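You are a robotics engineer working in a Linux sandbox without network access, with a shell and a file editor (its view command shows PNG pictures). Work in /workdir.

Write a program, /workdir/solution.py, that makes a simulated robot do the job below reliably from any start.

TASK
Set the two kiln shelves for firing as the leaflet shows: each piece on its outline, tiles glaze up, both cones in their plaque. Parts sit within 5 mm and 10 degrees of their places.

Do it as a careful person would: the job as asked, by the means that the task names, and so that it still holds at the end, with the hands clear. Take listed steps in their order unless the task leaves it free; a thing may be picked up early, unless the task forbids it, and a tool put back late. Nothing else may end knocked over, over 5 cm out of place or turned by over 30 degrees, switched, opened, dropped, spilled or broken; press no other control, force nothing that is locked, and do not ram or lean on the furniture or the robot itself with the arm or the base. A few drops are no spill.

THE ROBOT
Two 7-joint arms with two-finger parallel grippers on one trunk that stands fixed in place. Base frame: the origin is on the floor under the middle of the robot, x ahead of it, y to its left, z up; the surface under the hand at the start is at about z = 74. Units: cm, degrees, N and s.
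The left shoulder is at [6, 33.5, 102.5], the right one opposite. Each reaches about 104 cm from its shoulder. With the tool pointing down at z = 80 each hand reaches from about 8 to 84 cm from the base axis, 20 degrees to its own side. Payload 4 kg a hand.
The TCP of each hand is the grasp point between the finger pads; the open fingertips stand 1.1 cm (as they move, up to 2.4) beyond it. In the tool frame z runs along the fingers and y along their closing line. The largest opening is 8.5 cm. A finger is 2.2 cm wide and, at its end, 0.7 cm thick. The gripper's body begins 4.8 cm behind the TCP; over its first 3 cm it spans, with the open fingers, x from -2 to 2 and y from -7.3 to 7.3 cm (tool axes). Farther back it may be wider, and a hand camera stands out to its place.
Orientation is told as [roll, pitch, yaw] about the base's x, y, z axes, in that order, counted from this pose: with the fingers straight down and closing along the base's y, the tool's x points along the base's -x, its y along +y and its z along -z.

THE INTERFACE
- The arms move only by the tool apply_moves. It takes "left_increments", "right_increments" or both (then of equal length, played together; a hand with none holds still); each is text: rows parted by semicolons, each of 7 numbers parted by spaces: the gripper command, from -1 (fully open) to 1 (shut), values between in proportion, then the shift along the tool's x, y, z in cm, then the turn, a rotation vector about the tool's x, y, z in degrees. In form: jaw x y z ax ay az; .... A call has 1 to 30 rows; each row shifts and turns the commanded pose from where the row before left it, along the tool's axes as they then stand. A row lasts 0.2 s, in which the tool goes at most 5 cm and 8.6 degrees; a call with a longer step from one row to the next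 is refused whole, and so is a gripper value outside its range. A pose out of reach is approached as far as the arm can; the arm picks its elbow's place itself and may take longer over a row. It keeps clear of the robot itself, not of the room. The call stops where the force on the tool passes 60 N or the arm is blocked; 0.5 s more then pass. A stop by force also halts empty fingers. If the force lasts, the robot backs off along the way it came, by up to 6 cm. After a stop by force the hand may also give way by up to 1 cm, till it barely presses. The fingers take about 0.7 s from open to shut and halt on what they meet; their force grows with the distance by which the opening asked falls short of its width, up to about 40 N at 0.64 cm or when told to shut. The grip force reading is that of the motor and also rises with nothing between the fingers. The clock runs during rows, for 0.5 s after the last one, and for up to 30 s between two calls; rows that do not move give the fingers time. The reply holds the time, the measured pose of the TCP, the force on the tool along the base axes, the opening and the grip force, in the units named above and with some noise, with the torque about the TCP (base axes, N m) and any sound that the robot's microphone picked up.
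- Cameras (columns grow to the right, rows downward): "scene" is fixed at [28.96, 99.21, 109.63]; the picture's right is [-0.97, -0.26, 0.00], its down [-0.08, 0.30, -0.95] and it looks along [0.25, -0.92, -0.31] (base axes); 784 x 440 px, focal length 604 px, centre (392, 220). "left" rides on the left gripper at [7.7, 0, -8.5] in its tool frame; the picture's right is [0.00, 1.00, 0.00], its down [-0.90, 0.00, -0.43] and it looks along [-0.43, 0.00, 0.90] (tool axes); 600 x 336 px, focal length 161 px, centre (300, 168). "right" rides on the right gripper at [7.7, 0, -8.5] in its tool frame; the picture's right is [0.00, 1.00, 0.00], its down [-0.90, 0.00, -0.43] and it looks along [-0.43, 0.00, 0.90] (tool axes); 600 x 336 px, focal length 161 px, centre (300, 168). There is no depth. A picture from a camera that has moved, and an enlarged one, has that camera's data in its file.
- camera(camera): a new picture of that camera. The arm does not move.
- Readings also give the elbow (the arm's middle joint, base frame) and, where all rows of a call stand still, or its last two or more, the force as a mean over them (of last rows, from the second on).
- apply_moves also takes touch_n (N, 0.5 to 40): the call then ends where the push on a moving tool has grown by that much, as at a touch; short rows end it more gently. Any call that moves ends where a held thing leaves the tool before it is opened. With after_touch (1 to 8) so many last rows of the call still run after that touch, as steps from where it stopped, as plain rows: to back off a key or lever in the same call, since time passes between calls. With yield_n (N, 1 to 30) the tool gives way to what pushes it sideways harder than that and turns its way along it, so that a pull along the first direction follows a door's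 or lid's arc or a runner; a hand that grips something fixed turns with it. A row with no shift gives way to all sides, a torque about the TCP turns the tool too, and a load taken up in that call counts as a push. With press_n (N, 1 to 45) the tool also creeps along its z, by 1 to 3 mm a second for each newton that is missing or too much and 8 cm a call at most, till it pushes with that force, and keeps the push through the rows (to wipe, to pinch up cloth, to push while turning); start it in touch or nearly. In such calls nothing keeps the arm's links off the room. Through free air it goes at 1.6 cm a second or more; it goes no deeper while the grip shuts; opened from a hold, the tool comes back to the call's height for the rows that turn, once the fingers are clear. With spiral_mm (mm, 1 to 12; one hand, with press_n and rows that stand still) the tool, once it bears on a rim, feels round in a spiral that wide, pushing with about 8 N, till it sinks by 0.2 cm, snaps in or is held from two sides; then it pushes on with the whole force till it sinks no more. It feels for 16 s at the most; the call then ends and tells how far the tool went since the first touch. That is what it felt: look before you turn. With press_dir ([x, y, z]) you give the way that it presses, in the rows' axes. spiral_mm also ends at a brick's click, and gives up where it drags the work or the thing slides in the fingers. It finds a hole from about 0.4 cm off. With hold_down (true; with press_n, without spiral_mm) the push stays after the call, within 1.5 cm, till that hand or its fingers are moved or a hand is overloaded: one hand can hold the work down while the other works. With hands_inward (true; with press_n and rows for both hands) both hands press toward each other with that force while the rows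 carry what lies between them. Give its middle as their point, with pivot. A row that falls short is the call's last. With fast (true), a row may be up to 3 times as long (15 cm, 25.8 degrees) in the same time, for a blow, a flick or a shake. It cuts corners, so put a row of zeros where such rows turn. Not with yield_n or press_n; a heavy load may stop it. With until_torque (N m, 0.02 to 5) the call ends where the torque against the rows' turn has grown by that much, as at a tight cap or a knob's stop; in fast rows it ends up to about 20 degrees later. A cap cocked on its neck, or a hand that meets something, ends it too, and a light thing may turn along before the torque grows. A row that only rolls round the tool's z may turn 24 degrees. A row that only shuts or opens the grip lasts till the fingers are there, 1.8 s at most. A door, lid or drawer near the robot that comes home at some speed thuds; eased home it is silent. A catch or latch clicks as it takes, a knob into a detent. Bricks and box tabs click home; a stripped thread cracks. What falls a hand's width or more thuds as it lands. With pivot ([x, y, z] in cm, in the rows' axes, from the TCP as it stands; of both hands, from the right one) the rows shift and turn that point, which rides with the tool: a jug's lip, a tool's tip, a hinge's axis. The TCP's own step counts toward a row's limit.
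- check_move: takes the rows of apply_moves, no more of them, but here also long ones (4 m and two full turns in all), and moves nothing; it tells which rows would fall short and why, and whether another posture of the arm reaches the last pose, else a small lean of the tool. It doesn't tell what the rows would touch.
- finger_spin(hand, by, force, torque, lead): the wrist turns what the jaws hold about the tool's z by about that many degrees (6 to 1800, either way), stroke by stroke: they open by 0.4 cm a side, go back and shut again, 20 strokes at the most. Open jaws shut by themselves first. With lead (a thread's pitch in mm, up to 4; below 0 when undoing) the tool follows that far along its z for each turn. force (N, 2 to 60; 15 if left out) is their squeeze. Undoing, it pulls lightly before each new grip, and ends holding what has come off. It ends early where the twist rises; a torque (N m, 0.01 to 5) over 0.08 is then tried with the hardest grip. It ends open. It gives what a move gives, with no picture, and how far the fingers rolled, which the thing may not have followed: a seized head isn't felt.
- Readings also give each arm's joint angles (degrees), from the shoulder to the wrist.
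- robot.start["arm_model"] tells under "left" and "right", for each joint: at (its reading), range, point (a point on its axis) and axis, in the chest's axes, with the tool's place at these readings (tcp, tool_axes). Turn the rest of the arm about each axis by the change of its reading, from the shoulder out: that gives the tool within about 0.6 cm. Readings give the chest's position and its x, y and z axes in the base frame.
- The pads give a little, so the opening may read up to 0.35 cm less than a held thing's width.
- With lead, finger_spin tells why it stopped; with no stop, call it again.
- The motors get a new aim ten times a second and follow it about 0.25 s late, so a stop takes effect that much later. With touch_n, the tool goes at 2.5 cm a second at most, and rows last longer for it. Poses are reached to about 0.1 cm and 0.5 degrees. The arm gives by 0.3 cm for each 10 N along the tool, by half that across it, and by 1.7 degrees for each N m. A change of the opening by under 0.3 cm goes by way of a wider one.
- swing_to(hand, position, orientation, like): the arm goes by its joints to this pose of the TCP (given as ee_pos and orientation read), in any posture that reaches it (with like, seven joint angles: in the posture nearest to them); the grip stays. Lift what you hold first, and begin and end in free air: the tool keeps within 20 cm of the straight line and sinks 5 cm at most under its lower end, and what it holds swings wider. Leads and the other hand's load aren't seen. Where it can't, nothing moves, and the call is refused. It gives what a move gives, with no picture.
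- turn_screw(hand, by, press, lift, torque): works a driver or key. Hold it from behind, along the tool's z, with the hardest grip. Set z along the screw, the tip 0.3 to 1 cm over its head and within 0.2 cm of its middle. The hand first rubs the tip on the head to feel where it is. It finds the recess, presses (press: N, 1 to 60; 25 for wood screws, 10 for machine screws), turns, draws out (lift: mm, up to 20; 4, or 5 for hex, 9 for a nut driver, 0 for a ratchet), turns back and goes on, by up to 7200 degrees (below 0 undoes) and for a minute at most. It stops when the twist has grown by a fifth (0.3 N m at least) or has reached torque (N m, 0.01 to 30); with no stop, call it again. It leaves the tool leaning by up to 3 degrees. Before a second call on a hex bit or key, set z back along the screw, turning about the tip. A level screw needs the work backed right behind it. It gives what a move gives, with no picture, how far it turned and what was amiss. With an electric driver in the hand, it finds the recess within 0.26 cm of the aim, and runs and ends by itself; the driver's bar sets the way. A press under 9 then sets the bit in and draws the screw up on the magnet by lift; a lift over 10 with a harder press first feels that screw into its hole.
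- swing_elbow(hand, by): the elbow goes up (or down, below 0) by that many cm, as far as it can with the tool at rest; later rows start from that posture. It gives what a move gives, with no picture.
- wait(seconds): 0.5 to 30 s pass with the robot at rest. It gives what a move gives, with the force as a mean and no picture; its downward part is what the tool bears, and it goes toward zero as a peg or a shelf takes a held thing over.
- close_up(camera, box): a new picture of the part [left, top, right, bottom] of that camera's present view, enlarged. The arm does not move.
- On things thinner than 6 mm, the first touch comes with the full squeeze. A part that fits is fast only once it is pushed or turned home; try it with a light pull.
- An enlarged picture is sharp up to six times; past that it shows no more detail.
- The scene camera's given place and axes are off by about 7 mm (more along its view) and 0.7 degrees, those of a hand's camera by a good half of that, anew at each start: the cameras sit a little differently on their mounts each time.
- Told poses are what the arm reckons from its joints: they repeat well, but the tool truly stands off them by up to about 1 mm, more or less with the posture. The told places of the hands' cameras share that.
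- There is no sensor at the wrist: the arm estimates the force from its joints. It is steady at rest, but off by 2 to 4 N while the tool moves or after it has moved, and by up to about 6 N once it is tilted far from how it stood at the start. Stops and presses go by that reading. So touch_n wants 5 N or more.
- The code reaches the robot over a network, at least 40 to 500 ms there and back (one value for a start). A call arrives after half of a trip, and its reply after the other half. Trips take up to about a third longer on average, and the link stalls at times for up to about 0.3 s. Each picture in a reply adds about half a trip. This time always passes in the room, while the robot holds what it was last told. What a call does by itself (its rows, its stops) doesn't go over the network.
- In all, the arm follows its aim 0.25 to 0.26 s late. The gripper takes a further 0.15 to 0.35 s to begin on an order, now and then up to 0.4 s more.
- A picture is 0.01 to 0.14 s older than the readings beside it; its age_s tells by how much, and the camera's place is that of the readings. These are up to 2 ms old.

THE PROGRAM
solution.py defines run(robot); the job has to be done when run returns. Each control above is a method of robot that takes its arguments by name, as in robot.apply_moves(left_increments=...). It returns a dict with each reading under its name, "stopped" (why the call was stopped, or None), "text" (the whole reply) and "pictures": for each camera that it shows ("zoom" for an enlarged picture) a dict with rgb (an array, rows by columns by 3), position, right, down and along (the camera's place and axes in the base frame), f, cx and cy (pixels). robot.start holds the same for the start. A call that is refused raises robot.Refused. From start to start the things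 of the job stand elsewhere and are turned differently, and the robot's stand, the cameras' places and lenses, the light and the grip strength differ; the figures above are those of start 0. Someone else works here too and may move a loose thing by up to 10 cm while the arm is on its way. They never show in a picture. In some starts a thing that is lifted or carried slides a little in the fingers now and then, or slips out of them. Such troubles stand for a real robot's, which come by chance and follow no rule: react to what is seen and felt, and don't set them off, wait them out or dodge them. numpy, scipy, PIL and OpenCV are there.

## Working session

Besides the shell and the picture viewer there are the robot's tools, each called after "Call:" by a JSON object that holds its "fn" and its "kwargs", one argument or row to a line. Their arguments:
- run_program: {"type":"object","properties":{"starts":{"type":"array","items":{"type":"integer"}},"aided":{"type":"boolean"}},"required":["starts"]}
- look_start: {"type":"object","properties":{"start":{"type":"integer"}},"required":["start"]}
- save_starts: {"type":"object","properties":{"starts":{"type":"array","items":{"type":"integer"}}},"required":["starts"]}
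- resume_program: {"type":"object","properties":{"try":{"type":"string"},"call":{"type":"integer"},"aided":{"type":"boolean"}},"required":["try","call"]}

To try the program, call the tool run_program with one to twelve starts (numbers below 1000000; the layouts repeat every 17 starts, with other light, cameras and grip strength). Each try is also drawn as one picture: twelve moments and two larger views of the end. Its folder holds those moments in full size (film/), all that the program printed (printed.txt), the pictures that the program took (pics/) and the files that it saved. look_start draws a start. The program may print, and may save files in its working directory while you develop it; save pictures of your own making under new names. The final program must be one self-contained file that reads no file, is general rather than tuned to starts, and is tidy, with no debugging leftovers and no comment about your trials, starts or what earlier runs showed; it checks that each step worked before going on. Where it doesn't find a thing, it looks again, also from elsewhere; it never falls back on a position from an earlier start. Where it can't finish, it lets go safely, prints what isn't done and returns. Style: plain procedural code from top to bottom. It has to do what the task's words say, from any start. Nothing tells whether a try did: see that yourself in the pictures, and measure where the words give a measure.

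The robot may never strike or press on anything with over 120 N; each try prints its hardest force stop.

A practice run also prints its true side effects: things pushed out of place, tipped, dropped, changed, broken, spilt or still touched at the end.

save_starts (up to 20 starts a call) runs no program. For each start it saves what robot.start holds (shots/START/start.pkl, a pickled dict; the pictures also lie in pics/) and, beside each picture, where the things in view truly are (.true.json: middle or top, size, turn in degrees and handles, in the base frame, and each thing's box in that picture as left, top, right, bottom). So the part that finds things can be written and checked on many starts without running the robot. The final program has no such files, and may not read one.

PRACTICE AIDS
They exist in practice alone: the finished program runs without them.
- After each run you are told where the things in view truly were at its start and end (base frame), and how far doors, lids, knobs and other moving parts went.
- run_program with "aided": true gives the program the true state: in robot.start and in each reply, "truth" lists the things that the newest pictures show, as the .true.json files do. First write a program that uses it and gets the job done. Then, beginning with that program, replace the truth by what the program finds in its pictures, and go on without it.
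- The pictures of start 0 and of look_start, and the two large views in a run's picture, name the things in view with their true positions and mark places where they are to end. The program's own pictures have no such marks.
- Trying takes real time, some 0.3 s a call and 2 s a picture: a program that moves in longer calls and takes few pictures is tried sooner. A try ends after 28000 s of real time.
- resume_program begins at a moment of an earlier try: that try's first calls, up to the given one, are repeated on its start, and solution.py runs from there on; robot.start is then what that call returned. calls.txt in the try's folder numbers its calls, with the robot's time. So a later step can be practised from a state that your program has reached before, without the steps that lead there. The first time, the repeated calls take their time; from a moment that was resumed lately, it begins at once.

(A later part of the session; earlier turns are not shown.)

View /workdir/my/m.png

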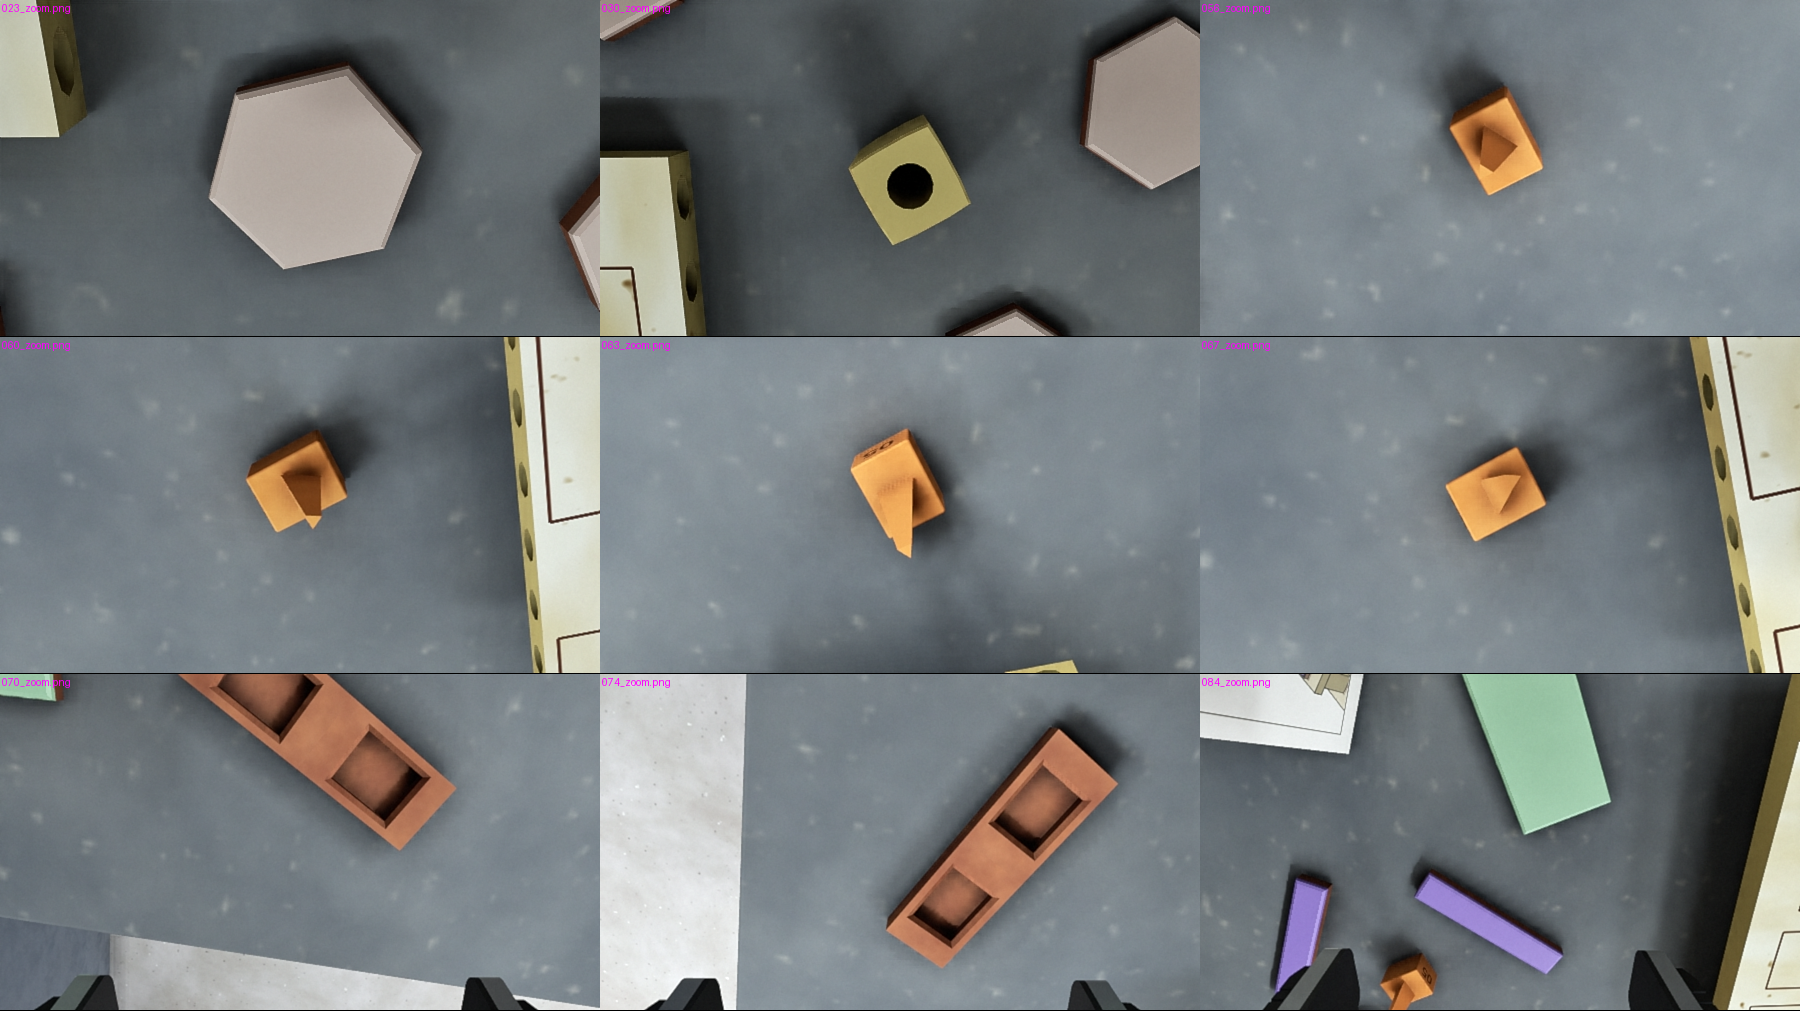

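```bash
mkdir -p /workdir/src && cd /workdir && cat > src/p1_geom.py <<'EOF'
"""Loads two kiln shelves as the leaflet shows: hexagons, props, upper shelf, plaque, tiles and cones.

The hand cameras find every piece. Each one is looked at before it is picked, again in the fingers over
its outline, and once more after it is let go. Both hands together carry the upper shelf.
"""
from functools import lru_cache
from itertools import product

import cv2
import numpy as np
from scipy.optimize import nnls
from scipy.spatial import ConvexHull
from scipy.spatial.transform import Rotation

# ---------------------------------------------------------------- poses (4 x 4 matrices; cm and degrees)

UP = np.array([0.0, 0.0, 1.0])
inv = np.linalg.inv
norm = np.linalg.norm


def pose(x=0.0, y=0.0, z=0.0, yaw=0.0, pitch=0.0, roll=0.0):
    T = np.eye(4)
    T[:3, :3] = Rotation.from_euler("xyz", [roll, pitch, yaw], degrees=True).as_matrix()
    T[:3, 3] = x, y, z
    return T


def twist(v):
    """The pose of a shift and a rotation vector."""
    T = np.eye(4)
    T[:3, :3] = Rotation.from_rotvec(v[3:], degrees=True).as_matrix()
    T[:3, 3] = v[:3]
    return T


def untwist(T):
    return np.r_[T[:3, 3], Rotation.from_matrix(T[:3, :3]).as_rotvec(degrees=True)]


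def apart(A, B):
    """The distance and the angle between two poses."""
    return norm(untwist(inv(A) @ B).reshape(2, 3), axis=1)


def moved(T, shift):
    T = T.copy()
    T[:3, 3] += shift
    return T


def carry(T, points):
    return np.asarray(points) @ T[:3, :3].T + T[:3, 3]


def bearing(way):
    return np.degrees(np.arctan2(way[1], way[0]))


def heading(angle):
    return np.array([np.cos(np.radians(angle)), np.sin(np.radians(angle)), 0.0])


def tilt_of(T):
    return np.degrees(np.arccos(np.clip(T[2, 2], -1, 1)))


def wrap(angle, period=360.0):
    return (angle + period / 2) % period - period / 2


def tool_pose(x, y, z, facing, pitch=0.0, roll=0.0):
    """Fingers down, the camera on the side `facing`; pitch swings the fingertips toward that side."""
    return pose(x, y, z, facing, -pitch, roll + 180)


def tool_numbers(T):
    roll, pitch, facing = Rotation.from_matrix(T[:3, :3]).as_euler("xyz", degrees=True)
    return np.r_[T[:3, 3], facing, -pitch, wrap(roll - 180)]


# ---------------------------------------------------------------- convex solids

def rect(length, width, z, x=0.0, y=0.0):
    return np.array([[x + a * length / 2, y + b * width / 2, z] for a, b in ((1, 1), (-1, 1), (-1, -1), (1, -1))])


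def polygon(sides, radius, z, x=0.0, y=0.0):
    a = np.arange(sides) * 2 * np.pi / sides
    return np.c_[x + radius * np.cos(a), y + radius * np.sin(a), np.full(sides, z)]


def ring(corners):
    return list(zip(corners, np.roll(corners, -1, axis=0)))


def prism(foot, top):
    return ring(foot) + ring(top) + list(zip(foot, top))


def solid(*corners):
    corners = np.vstack(corners)
    return {"corners": corners, "planes": np.unique(ConvexHull(corners).equations.round(6), axis=0)}


def placed(T, solids):
    back = inv(T)
    return [{"corners": carry(T, s["corners"]), "planes": s["planes"] @ back} for s in solids]


def levels(solids):
    """The lowest and the highest z of the solids."""
    z = np.concatenate([s["corners"][:, 2] for s in solids])
    return z.min(), z.max()


def beyond_faces(solids, others):
    """For each pair, how far the other solid lies outside the face that parts them best."""
    planes = np.vstack([s["planes"] for s in solids])
    heights = planes[:, :3] @ np.vstack([s["corners"] for s in others]).T + planes[:, 3:]
    least = np.minimum.reduceat(heights, np.cumsum([0] + [len(s["corners"]) for s in others[:-1]]), axis=1)
    return np.maximum.reduceat(least, np.cumsum([0] + [len(s["planes"]) for s in solids[:-1]]), axis=0)


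def distances(solids, others):
    """The gap between each pair of solids: exact where it is small, else a lower bound."""
    gaps = np.maximum(beyond_faces(solids, others), beyond_faces(others, solids).T)
    for i, k in zip(*np.nonzero(gaps < 1.5)):
        links = (solids[i]["corners"][:, None] - others[k]["corners"]).reshape(-1, 3)
        mix = nnls(np.vstack([links.T, np.ones(len(links))]), np.r_[0, 0, 0, 1.0], maxiter=1000)[0]
        gaps[i, k] = norm(mix @ links) / mix.sum()
    return gaps


EOF
cat > src/p2_things.py <<'EOF'
# ---------------------------------------------------------------- the kit (origins at the middle of the foot)

def dots(segments, spacing):
    """Points along the segments, with the segments' directions."""
    points, ways = [], []
    for a, b in segments:
        n = max(1, round(norm(b - a) / spacing) - 1)
        points += [a + (b - a) * (k + 1) / (n + 1) for k in range(n)]
        ways += [(b - a) / norm(b - a)] * n
    return np.array(points).reshape(-1, 3), np.array(ways).reshape(-1, 3)


def shape(solids, edges=(), lines=(), spacing=0.3, **facts):
    """A form: its solids, the edges and drawn lines to look for in pictures, and further facts."""
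    points, ways = dots([*edges, *lines], spacing)
    drawn = np.arange(len(points)) >= len(dots(edges, spacing)[0])
    painted = [s["corners"] for s in solids]
    return {"solids": solids, "points": points, "ways": ways, "drawn": drawn, "painted": painted, **facts}


def shelf_shape(length, width, height, outlines):
    top = rect(length, width, height)
    lines = [line for outline in outlines for line in ring(outline + height * UP)]
    return shape([solid(top, rect(length, width, 0))], ring(top), lines, 0.7, size=(length, width, height), turns=2)


def tile_shape(foot, **facts):
    glaze = foot + 0.87 * UP
    return shape([solid(foot, glaze)], ring(glaze), painted=[glaze], bite=0.22, **facts)


HEXAGON_SPOTS = [(0, 3.342), (0, -3.342), *product((5.786, -5.786), [0]), *product((5.786, -5.786), (6.684, -6.684))]
PROP_SPOTS = list(product((11.77, -11.77), (5.586, -5.586)))
LINER_SPOTS = [(8.278, 4.19), (-8.278, -4.19)]
OBLONG_SPOTS = [(8.278, -3.591), (-8.278, 3.591)]
POCKET_SPOTS = [(2.8, 0), (-2.8, 0)]
PROP = rect(2.72, 2.72, 0), rect(2.72, 2.72, 5.08)
PLAQUE = rect(11.2, 3.4, 0), rect(11.2, 3.4, 1.2)
CONE_BASE = rect(2.8, 2.2, 0), rect(2.8, 2.2, 1.8)
CONE_SPIRE = polygon(3, 0.8, 1.8, 0.1), polygon(3, 0.26, 6.2, 0.63)

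# turns: how many ways round it fits. holds: the camera's side and the width between the fingers.
# bite: the fingertips' height over its foot. slack: how far from its middle it may be held.
FORMS = {
    "bottom shelf": shelf_shape(30, 22, 2.2, [polygon(6, 3.077, 0, *s) for s in HEXAGON_SPOTS]
                                + [rect(3.04, 3.04, 0, *s) for s in PROP_SPOTS]),
    "upper shelf": shelf_shape(28, 15, 1.5, [rect(3.64, 11.42, 0)] + [rect(10.42, 2.14, 0, *s) for s in LINER_SPOTS]
                               + [rect(10.42, 5.335, 0, *s) for s in OBLONG_SPOTS]),
    "hexagon": tile_shape(polygon(6, 2.92, 0), turns=6, holds=[(a, 5.08) for a in range(0, 360, 60)], slack=[0]),
    "liner": tile_shape(rect(10.14, 1.88, 0), turns=2, holds=[(0, 1.9), (180, 1.9)], slack=[0, 2.5, -2.5]),
    "oblong": tile_shape(rect(10.15, 5.06, 0), turns=2, holds=[(0, 5.08), (180, 5.08)], slack=[0, 2, -2]),
    "prop": shape([solid(*PROP)], prism(*PROP) + ring(polygon(12, 0.69, 5.08)),
                  turns=4, holds=[(a, 2.78) for a in range(0, 360, 90)], bite=2.0, slack=[0]),
    "plaque": shape([solid(*PLAQUE)], prism(*PLAQUE) + [e for s in POCKET_SPOTS for e in ring(rect(3.33, 2.74, 1.2, *s))],
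                    turns=2, holds=[(0, 3.4), (180, 3.4)], bite=0.22, slack=[0, 2, -2]),
    "cone": shape([solid(*CONE_BASE), solid(*CONE_SPIRE)], prism(*CONE_BASE) + prism(*CONE_SPIRE)[3:], spacing=0.2,
                  turns=1, holds=[(0, 2.2), (180, 2.2), (90, 2.8), (270, 2.8)], bite=1.0, slack=[0]),
    "stand": shape([solid(rect(17.5, 12, 0), rect(17.5, 12, 3.5))]),
    "leaflet": shape([solid(rect(17, 43, 0, 8), rect(1, 43, 26.5, 16)), solid(rect(2, 300, 0, 20), rect(2, 300, 80, 20))]),
}

# What each kind of piece goes on, and where on it.
SEATS = {
    "hexagon": ("bottom shelf", [pose(*s, 2.2) for s in HEXAGON_SPOTS]),
    "prop": ("bottom shelf", [pose(*s, 2.2) for s in PROP_SPOTS]),
    "upper shelf": ("bottom shelf", [pose(z=7.28)]),
    "plaque": ("upper shelf", [pose(z=1.5, yaw=90)]),
    "liner": ("upper shelf", [pose(*s, 1.5) for s in LINER_SPOTS]),
    "oblong": ("upper shelf", [pose(*s, 1.5) for s in OBLONG_SPOTS]),
    "cone": ("plaque", [pose(*s, 0.4) for s in POCKET_SPOTS]),
}
PIECES = ("prop", "cone", "plaque", "oblong", "liner", "hexagon")

# ---------------------------------------------------------------- the robot

SIDE = {"left": 1, "right": -1}
UPPER_ARM, FOREARM, WRIST_TO_TCP = 42.1, 31.4, 31.0
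FULL_GAP = 8.5
CAMERA = pose(7.7, 0, -8.4, 0, -25.5) @ pose(yaw=90)
HAND_BODY = [solid(rect(6, 6, -5.6), polygon(8, 4.8, -11), polygon(8, 4.8, -35)),
             solid(rect(6, 6, -12.5, 7), rect(3, 5, -7, 8))]


def fingertip(gap):
    """How far the fingertips stand beyond the TCP."""
    return np.sqrt(5.75 ** 2 - (gap / 2 - 0.57) ** 2) - 3.3


@lru_cache(None)
def hand_solids(gap):
    """Both fingers with their links, then the palm and, last, the camera; in the tool's frame."""
    g, tip = gap / 2, fingertip(gap)
    bars = [(1.1, (g, tip), (g + 0.75, tip), (g, tip - 3.8), (g + 0.75, tip - 3.8)),
            (0.9, (g + 0.3, tip - 1.4), (g + 1.4, tip - 1.9), (g + 3.1, tip - 4.9), (g + 3.1, tip - 5.6), (g + 0.3, tip - 5)),
            (1.95, (g + 0.15, tip - 4.2), (g + 0.8, tip - 3.8), (g + 1.4, tip - 4.5), (2.2, -8), (0.7, -7.4)),
            (1.4, (g + 2, tip - 5), (g + 3.1, tip - 5), (6.9, -8.5), (6.2, -9.4), (3, -9))]
    finger = [solid([[s * half, y, z] for y, z in corners for s in (1, -1)]) for half, *corners in bars]
    return finger + placed(pose(yaw=180), finger) + HAND_BODY


def hand_at(T, gap):
    return placed(T, hand_solids(round(min(gap, FULL_GAP), 1)))


# ---------------------------------------------------------------- what is known so far

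ARMS = {hand: {"mount": np.eye(4), "load": None} for hand in SIDE}
TABLE = {"z": 74.0}
THINGS = []


def all_of(kind):
    return [thing for thing in THINGS if thing["kind"] == kind]


def the(kind):
    return next(iter(all_of(kind)), None)


def set_pose(thing, T):
    thing.update(T=T, solids=placed(T, FORMS[thing["kind"]]["solids"]))


def remember(kind, T, **facts):
    THINGS.append({"kind": kind, **facts})
    set_pose(THINGS[-1], T)
    return THINGS[-1]


def others(*things):
    return [other for other in THINGS if not any(other is thing for thing in things)]


def forget(*things):
    THINGS[:] = others(*things)


def solids_of(things):
    return [s for thing in things for s in thing["solids"]]


EOF
cat > src/p3_move.py <<'EOF'
# ---------------------------------------------------------------- moving the arms

def take_readings(reply):
    for hand, arm in ARMS.items():
        arm["at"] = pose(*reply[hand + "_ee_pos"], *reply[hand + "_orientation"][::-1]) @ pose(pitch=180)
        arm["gap"] = reply[hand + "_finger_gap"]
        arm["force"] = np.array(reply[hand + "_contact_force"])
        arm["joints"] = reply[hand + "_joint angles"]
        arm["elbow"] = np.array(reply[hand + "_elbow"])


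def shoulder(hand):
    return np.array([6.0, 33.5 * SIDE[hand], 102.5])


def raised_elbow(hand, T):
    """Where the wrist is for this tool pose, and the elbow at its highest."""
    wrist = T[:3, 3] - WRIST_TO_TCP * T[:3, 2]
    span = norm(wrist - shoulder(hand))
    along = (wrist - shoulder(hand)) / span
    over = UP - along * along[2]
    cosine = min(1, (UPPER_ARM ** 2 + span ** 2 - FOREARM ** 2) / (2 * UPPER_ARM * span))
    return wrist, shoulder(hand) + UPPER_ARM * (cosine * along + np.sqrt(1 - cosine ** 2) * over / norm(over))


def strain(hand, T):
    """A cost for how near this pose takes the arm to the ends of its joints; infinite beyond them."""
    wrist, elbow = raised_elbow(hand, T)
    span = norm(wrist - shoulder(hand))
    forearm = (wrist - elbow) / norm(wrist - elbow)
    sideways = heading(bearing(wrist - shoulder(hand)) + 90)
    bend = np.degrees(np.arctan2(np.cross(forearm, T[:3, 2]) @ sideways, forearm @ T[:3, 2]))
    turn = abs(bearing(forearm @ T[:3, :3]))
    if not (27 < span < 72.2 and 10 < bend < 112 and turn < 155):
        return np.inf
    return max(0, span - 67, 33 - span) + max(0, 25 - bend, bend - 100) / 4 + (turn / 90) ** 3


def leg(hand, A, B, pace=1.0):
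    """The poses, one for each row, from A to B. The hand turns the way that its last joint allows."""
    a, b = tool_numbers(A), tool_numbers(B)
    for numbers, T in ((a, A), (b, B)):
        outward = bearing(raised_elbow(hand, T)[0] - shoulder(hand))
        if apart(T, ARMS[hand]["aim"]).max() < 1:
            outward -= SIDE[hand] * ARMS[hand]["joints"][6]
        numbers[3] = outward + wrap(numbers[3] - outward)
    if abs(wrap(b[3] - a[3])) < 15:
        b[3] = a[3] + wrap(b[3] - a[3])
    rows = int(np.ceil(max(norm(b[:3] - a[:3]) / 4.8, norm(b[3:] - a[3:]) / 7.5, 0.01) / pace))
    return [tool_pose(*(a + (b - a) * (k + 1) / rows)) for k in range(rows)]


def through(hand, *poses, pace=1.0):
    """The rows from where the hand is through these poses."""
    stops = [ARMS[hand]["aim"], *poses]
    return [T for A, B in zip(stops, stops[1:]) for T in leg(hand, A, B, pace)]


def rows_text(hand, path):
    arm = ARMS[hand]
    jaw = np.clip(1 - 2 * arm["asked"] / FULL_GAP, -1, 1)
    steps = [untwist(inv(A) @ B) for A, B in zip([arm["aim"], *path], path)]
    return ";".join(" ".join(f"{v:.4f}" for v in [jaw, *step]) for step in steps)


def play(robot, paths, **options):
    """Move each hand along its path. Tells whether all of them got to the end."""
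    for first in range(0, max(map(len, paths.values())), 30):
        parts = {hand: path[first:first + 30] for hand, path in paths.items()}
        reply = robot.apply_moves(**{hand + "_increments": rows_text(hand, part) for hand, part in parts.items()}, **options)
        take_readings(reply)
        cut_short = bool(reply["stopped"]) or "out of reach" in reply["text"]
        for hand, part in parts.items():
            arm = ARMS[hand]
            share = 1 if cut_short else 0 if len(paths) == 2 else 0.3
            arm["aim"] = part[-1] @ twist(share * untwist(inv(part[-1]) @ arm["at"]))
        if cut_short:
            return False
    return True


def go(robot, hand, *poses, pace=1.0, **options):
    return play(robot, {hand: through(hand, *poses, pace=pace)}, **options)


def set_gap(robot, hand, gap):
    ARMS[hand]["asked"] = gap
    return play(robot, {hand: [ARMS[hand]["aim"]] * 3})


EOF
cat src/p1_geom.py src/p2_things.py src/p3_move.py > solution.py
cat >> solution.py <<'EOF'
def run(robot):
    take_readings(robot.start)
    for hand, arm in ARMS.items():
        arm.update(aim=arm["at"], asked=FULL_GAP)
    def rep(h):
        a=ARMS[h];print(h,tool_numbers(a['at']).round(2),np.round(a['joints']),a['elbow'],raised_elbow(h,a['at'])[1].round(1),apart(a['at'],a['aim']).round(2),strain(h,a['at']))
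    for hand in SIDE:
        s=SIDE[hand]
        for x,y,z,p in ((42,13,98,0),(61,13,96,25),(61,42,96,25),(42,42,98,0)):
            print(go(robot,hand,tool_pose(x,s*y,z,0,p)));rep(hand)
            robot.camera(camera=hand)
        go(robot,hand,tool_pose(32,s*58,98,0));rep(hand)
EOF
```

```text
(no output)
```

Call:
{"fn": "run_program", "kwargs": {
  "starts": [1,2]
}}

```text
start 1: the program ran to its end; ended at 26 s after 18 calls; force stops 0; side effects: none; picture: runs/011_start1/film.png
truly, at the start (base frame, cm): bottom shelf middle [53.7, -11.0, 75.1], turned 54.0 degrees; upper shelf middle [51.6, 22.1, 78.2], turned -65.0 degrees; small hexagon middle [51.1, -41.9, 74.5], turned -78.0 degrees; small hexagon middle [59.0, -36.4, 74.5], turned -81.0 degrees; small hexagon middle [68.0, -38.6, 74.5], turned -104.0 degrees; small hexagon middle [35.2, -36.1, 74.5], turned -1.0 degrees; small hexagon middle [44.6, -51.1, 74.5], turned 122.0 degrees; small hexagon middle [62.2, -48.8, 74.5], turned 27.0 degrees; small hexagon middle [82.8, -44.7, 74.5], turned -85.0 degrees; small hexagon middle [79.1, -34.7, 74.5], turned 43.0 degrees; shelf prop middle [76.0, -8.5, 76.5], turned 1.0 degrees; shelf prop middle [85.3, -26.7, 76.5], turned 66.0 degrees; shelf prop middle [69.7, 14.5, 76.5], turned -109.0 degrees; shelf prop middle [70.9, 22.6, 76.5], turned 120.0 degrees; small oblong middle [71.7, 29.7, 74.5], turned 173.0 degrees; short liner middle [74.8, 14.0, 74.5], turned -82.0 degrees
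truly, at the end (base frame, cm): bottom shelf middle [53.7, -11.0, 75.1], turned 54.0 degrees; upper shelf middle [51.6, 22.1, 78.2], turned -65.0 degrees; small hexagon middle [51.1, -41.9, 74.5], turned -78.0 degrees; small hexagon middle [59.0, -36.4, 74.5], turned -81.0 degrees; small hexagon middle [68.0, -38.6, 74.5], turned -104.0 degrees; small hexagon middle [35.2, -36.1, 74.5], turned -1.0 degrees; small hexagon middle [44.6, -51.1, 74.5], turned 122.0 degrees; small hexagon middle [62.2, -48.8, 74.5], turned 27.0 degrees; small hexagon middle [82.8, -44.7, 74.5], turned -85.0 degrees; small hexagon middle [79.1, -34.7, 74.5], turned 43.0 degrees; shelf prop middle [76.0, -8.5, 76.5], turned 1.0 degrees; shelf prop middle [85.3, -26.7, 76.5], turned 66.0 degrees; shelf prop middle [69.7, 14.5, 76.5], turned -109.0 degrees; shelf prop middle [70.9, 22.6, 76.5], turned 120.0 degrees; small oblong middle [71.7, 29.7, 74.5], turned 173.0 degrees; short liner middle [74.8, 14.0, 74.5], turned -82.0 degrees
True
left [41.96 12.99 97.89  0.1  -0.   -0.2 ] [ 28.  18.  -1.  98.   0.  64. -29.] [ 17.59  27.51 142.59] [ 17.4  27.1 142.5] [0.08 0.16] 0.035519060545863734
True
left [60.98 12.89 95.9  -0.1  24.6   0.2 ] [ 29.  28.   5.  92.  12.  38. -33.] [ 23.3   24.01 139.78] [ 23.6  24.8 139.7] [0.1  0.31] 0.07227756703772013
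True
left [60.97 41.97 95.87 -0.1  25.2  -0.1 ] [-18.  23.  -8. 100.  -4.  32.  14.] [ 21.69  38.61 141.09] [ 22.1  36.8 141.3] [0.1  0.18] 0.00889754696136723
True
left [42.03 42.01 97.97 -0.2   0.3   0.1 ] [-18.  13.  -4. 105.   1.  62.  13.] [ 14.6   36.31 143.5 ] [ 14.8  35.6 143.6] [0.03 0.26] 0.003338762723502635
left [32.06 57.94 97.99 -0.2   0.2   0.1 ] [-39.  11.   6. 107.  -1.  62.  46.] [ 12.01  38.61 143.72] [ 11.8  38.9 143.8] [0.06 0.21] 0.1125519102405807
True
right [ 41.99 -13.    97.91   0.1   -0.2    0.  ] [  6.  21. -32.  97.  12.  66. -41.] [ 20.82 -32.17 141.87] [ 17.5 -27.  142.5] [0.06 0.16] 0.03502034430006739
True
right [ 60.98 -13.06  95.93  -0.1   24.9    0.  ] [ 11.  29. -22.  92.  34.  42. -50.] [ 26.11 -29.71 139.31] [ 23.5 -24.9 139.8] [0.07 0.1 ] 0.07335056305635389
True
right [ 60.97 -42.01  95.97   0.    25.1    0.1 ] [-36.  27. -33.  99.  20.  34.  -6.] [ 20.99 -44.51 140.1 ] [ 22.1 -36.8 141.3] [0.03 0.1 ] 0.008522049572241544
True
right [ 42.01 -42.03  97.98   0.     0.1   -0.2 ] [-44.  16. -38. 104.  11.  63.   2.] [ 13.8  -41.41 142.99] [ 14.9 -35.6 143.6] [0.03 0.16] 0.003077846230701943
right [ 32.12 -57.98  97.99   0.    -0.1   -0.2 ] [-70.  14. -32. 106.   9.  62.  34.] [  8.8  -42.6  143.35] [ 11.9 -39.  143.8] [0.09 0.16] 0.10787245722675848

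start 2: the program ran to its end; ended at 29 s after 18 calls; force stops 0; side effects: none; picture: runs/011_start2/film.png
truly, at the start (base frame, cm): bottom shelf middle [51.4, -5.8, 75.1], turned 2.0 degrees; upper shelf middle [51.0, 33.6, 78.2], turned -83.0 degrees; small hexagon middle [51.7, -27.2, 74.5], turned 0.0 degrees; small hexagon middle [61.2, -44.5, 74.5], turned -150.0 degrees; small hexagon middle [41.6, -25.5, 74.5], turned -4.0 degrees; small hexagon middle [49.1, -38.9, 74.5], turned -39.0 degrees; small hexagon middle [85.3, -37.4, 74.5], turned 17.0 degrees; small hexagon middle [63.1, -28.4, 74.5], turned -97.0 degrees; small hexagon middle [86.4, -15.4, 74.5], turned -98.0 degrees; small hexagon middle [76.5, -25.6, 74.5], turned -87.0 degrees; shelf prop middle [71.8, 2.3, 76.5], turned -114.0 degrees; shelf prop middle [61.8, 11.8, 76.5], turned 133.0 degrees; shelf prop middle [71.5, -13.8, 76.5], turned 158.0 degrees; shelf prop middle [42.8, 12.5, 76.5], turned 125.0 degrees; small oblong middle [67.0, 22.7, 74.5], turned 126.0 degrees; short liner middle [76.3, 28.6, 74.5], turned -89.0 degrees
truly, at the end (base frame, cm): bottom shelf middle [51.4, -5.8, 75.1], turned 2.0 degrees; upper shelf middle [51.0, 33.6, 78.2], turned -83.0 degrees; small hexagon middle [51.7, -27.2, 74.5], turned 0.0 degrees; small hexagon middle [61.2, -44.5, 74.5], turned -150.0 degrees; small hexagon middle [41.6, -25.5, 74.5], turned -4.0 degrees; small hexagon middle [49.1, -38.9, 74.5], turned -39.0 degrees; small hexagon middle [85.3, -37.4, 74.5], turned 17.0 degrees; small hexagon middle [63.1, -28.4, 74.5], turned -97.0 degrees; small hexagon middle [86.4, -15.4, 74.5], turned -98.0 degrees; small hexagon middle [76.5, -25.6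, 74.5], turned -87.0 degrees; shelf prop middle [71.8, 2.3, 76.5], turned -114.0 degrees; shelf prop middle [61.8, 11.8, 76.5], turned 133.0 degrees; shelf prop middle [71.5, -13.8, 76.5], turned 158.0 degrees; shelf prop middle [42.8, 12.5, 76.5], turned 125.0 degrees; small oblong middle [67.0, 22.7, 74.5], turned 126.0 degrees; short liner middle [76.3, 28.6, 74.5], turned -89.0 degrees
True
left [42.01 12.93 98.11 -0.1  -0.    0.  ] [ 17.  19. -16.  97.   6.  65. -34.] [ 18.89  29.61 142.41] [ 17.4  27.  142.5] [0.09 0.07] 0.035706311801546466
True
left [61.03 12.97 96.04 -0.   24.6   0.1 ] [ 21.  28.  -7.  92.  22.  40. -40.] [ 24.51  26.6  139.7 ] [ 23.6  24.9 139.8] [0.04 0.29] 0.07075181255090594
True
left [60.91 41.99 96.   -0.   24.8   0.  ] [-26.  25. -20.  99.   7.  33.   5.] [ 21.3   41.21 140.8 ] [ 22.1  36.8 141.3] [0.06 0.14] 0.0077895245907149725
True
left [42.   41.95 98.   -0.1   0.4   0.  ] [-30.  14. -19. 105.   5.  62.   9.] [ 14.09  38.29 143.41] [ 14.7  35.6 143.6] [0.03 0.29] 0.003327500221763016
left [32.03 57.91 98.02 -0.1   0.2   0.1 ] [-54.  12. -12. 106.   3.  62.  41.] [ 10.51  40.09 143.7 ] [ 11.8  38.9 143.9] [0.07 0.17] 0.11175564359566564
True
right [ 42.   -13.    98.09  -0.3   -0.1    0.2 ] [ 31.  18.   3.  98.  -1.  64. -28.] [ 17.17 -26.9  142.6 ] [ 17.4 -27.1 142.5] [0.06 0.26] 0.035887894795465905
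True
right [ 60.96 -13.    96.01   0.1   24.7   -0.3 ] [ 31.  27.   9.  93.  10.  38. -31.] [ 22.89 -23.39 139.8 ] [ 23.6 -24.9 139.8] [0.03 0.28] 0.07291274392811269
True
right [ 60.99 -41.98  96.     0.2   24.9   -0.1 ] [-15.  23.  -4. 100.  -6.  33.  16.] [ 21.9  -37.91 141.1 ] [ 22.1 -36.8 141.2] [0.02 0.15] 0.008002982422990853
True
right [ 41.98 -42.01  98.07   0.1    0.5    0.1 ] [-15.  12.  -1. 105.  -0.  62.  14.] [ 14.49 -35.9  143.59] [ 14.7 -35.6 143.6] [0.05 0.36] 0.0035282824353658135
right [ 32.14 -58.    98.01   0.1    0.1   -0.1 ] [-36.  11.   9. 107.  -2.  62.  46.] [ 12.4  -38.39 143.71] [ 11.9 -39.  143.8] [0.1  0.12] 0.11089121209117554
```

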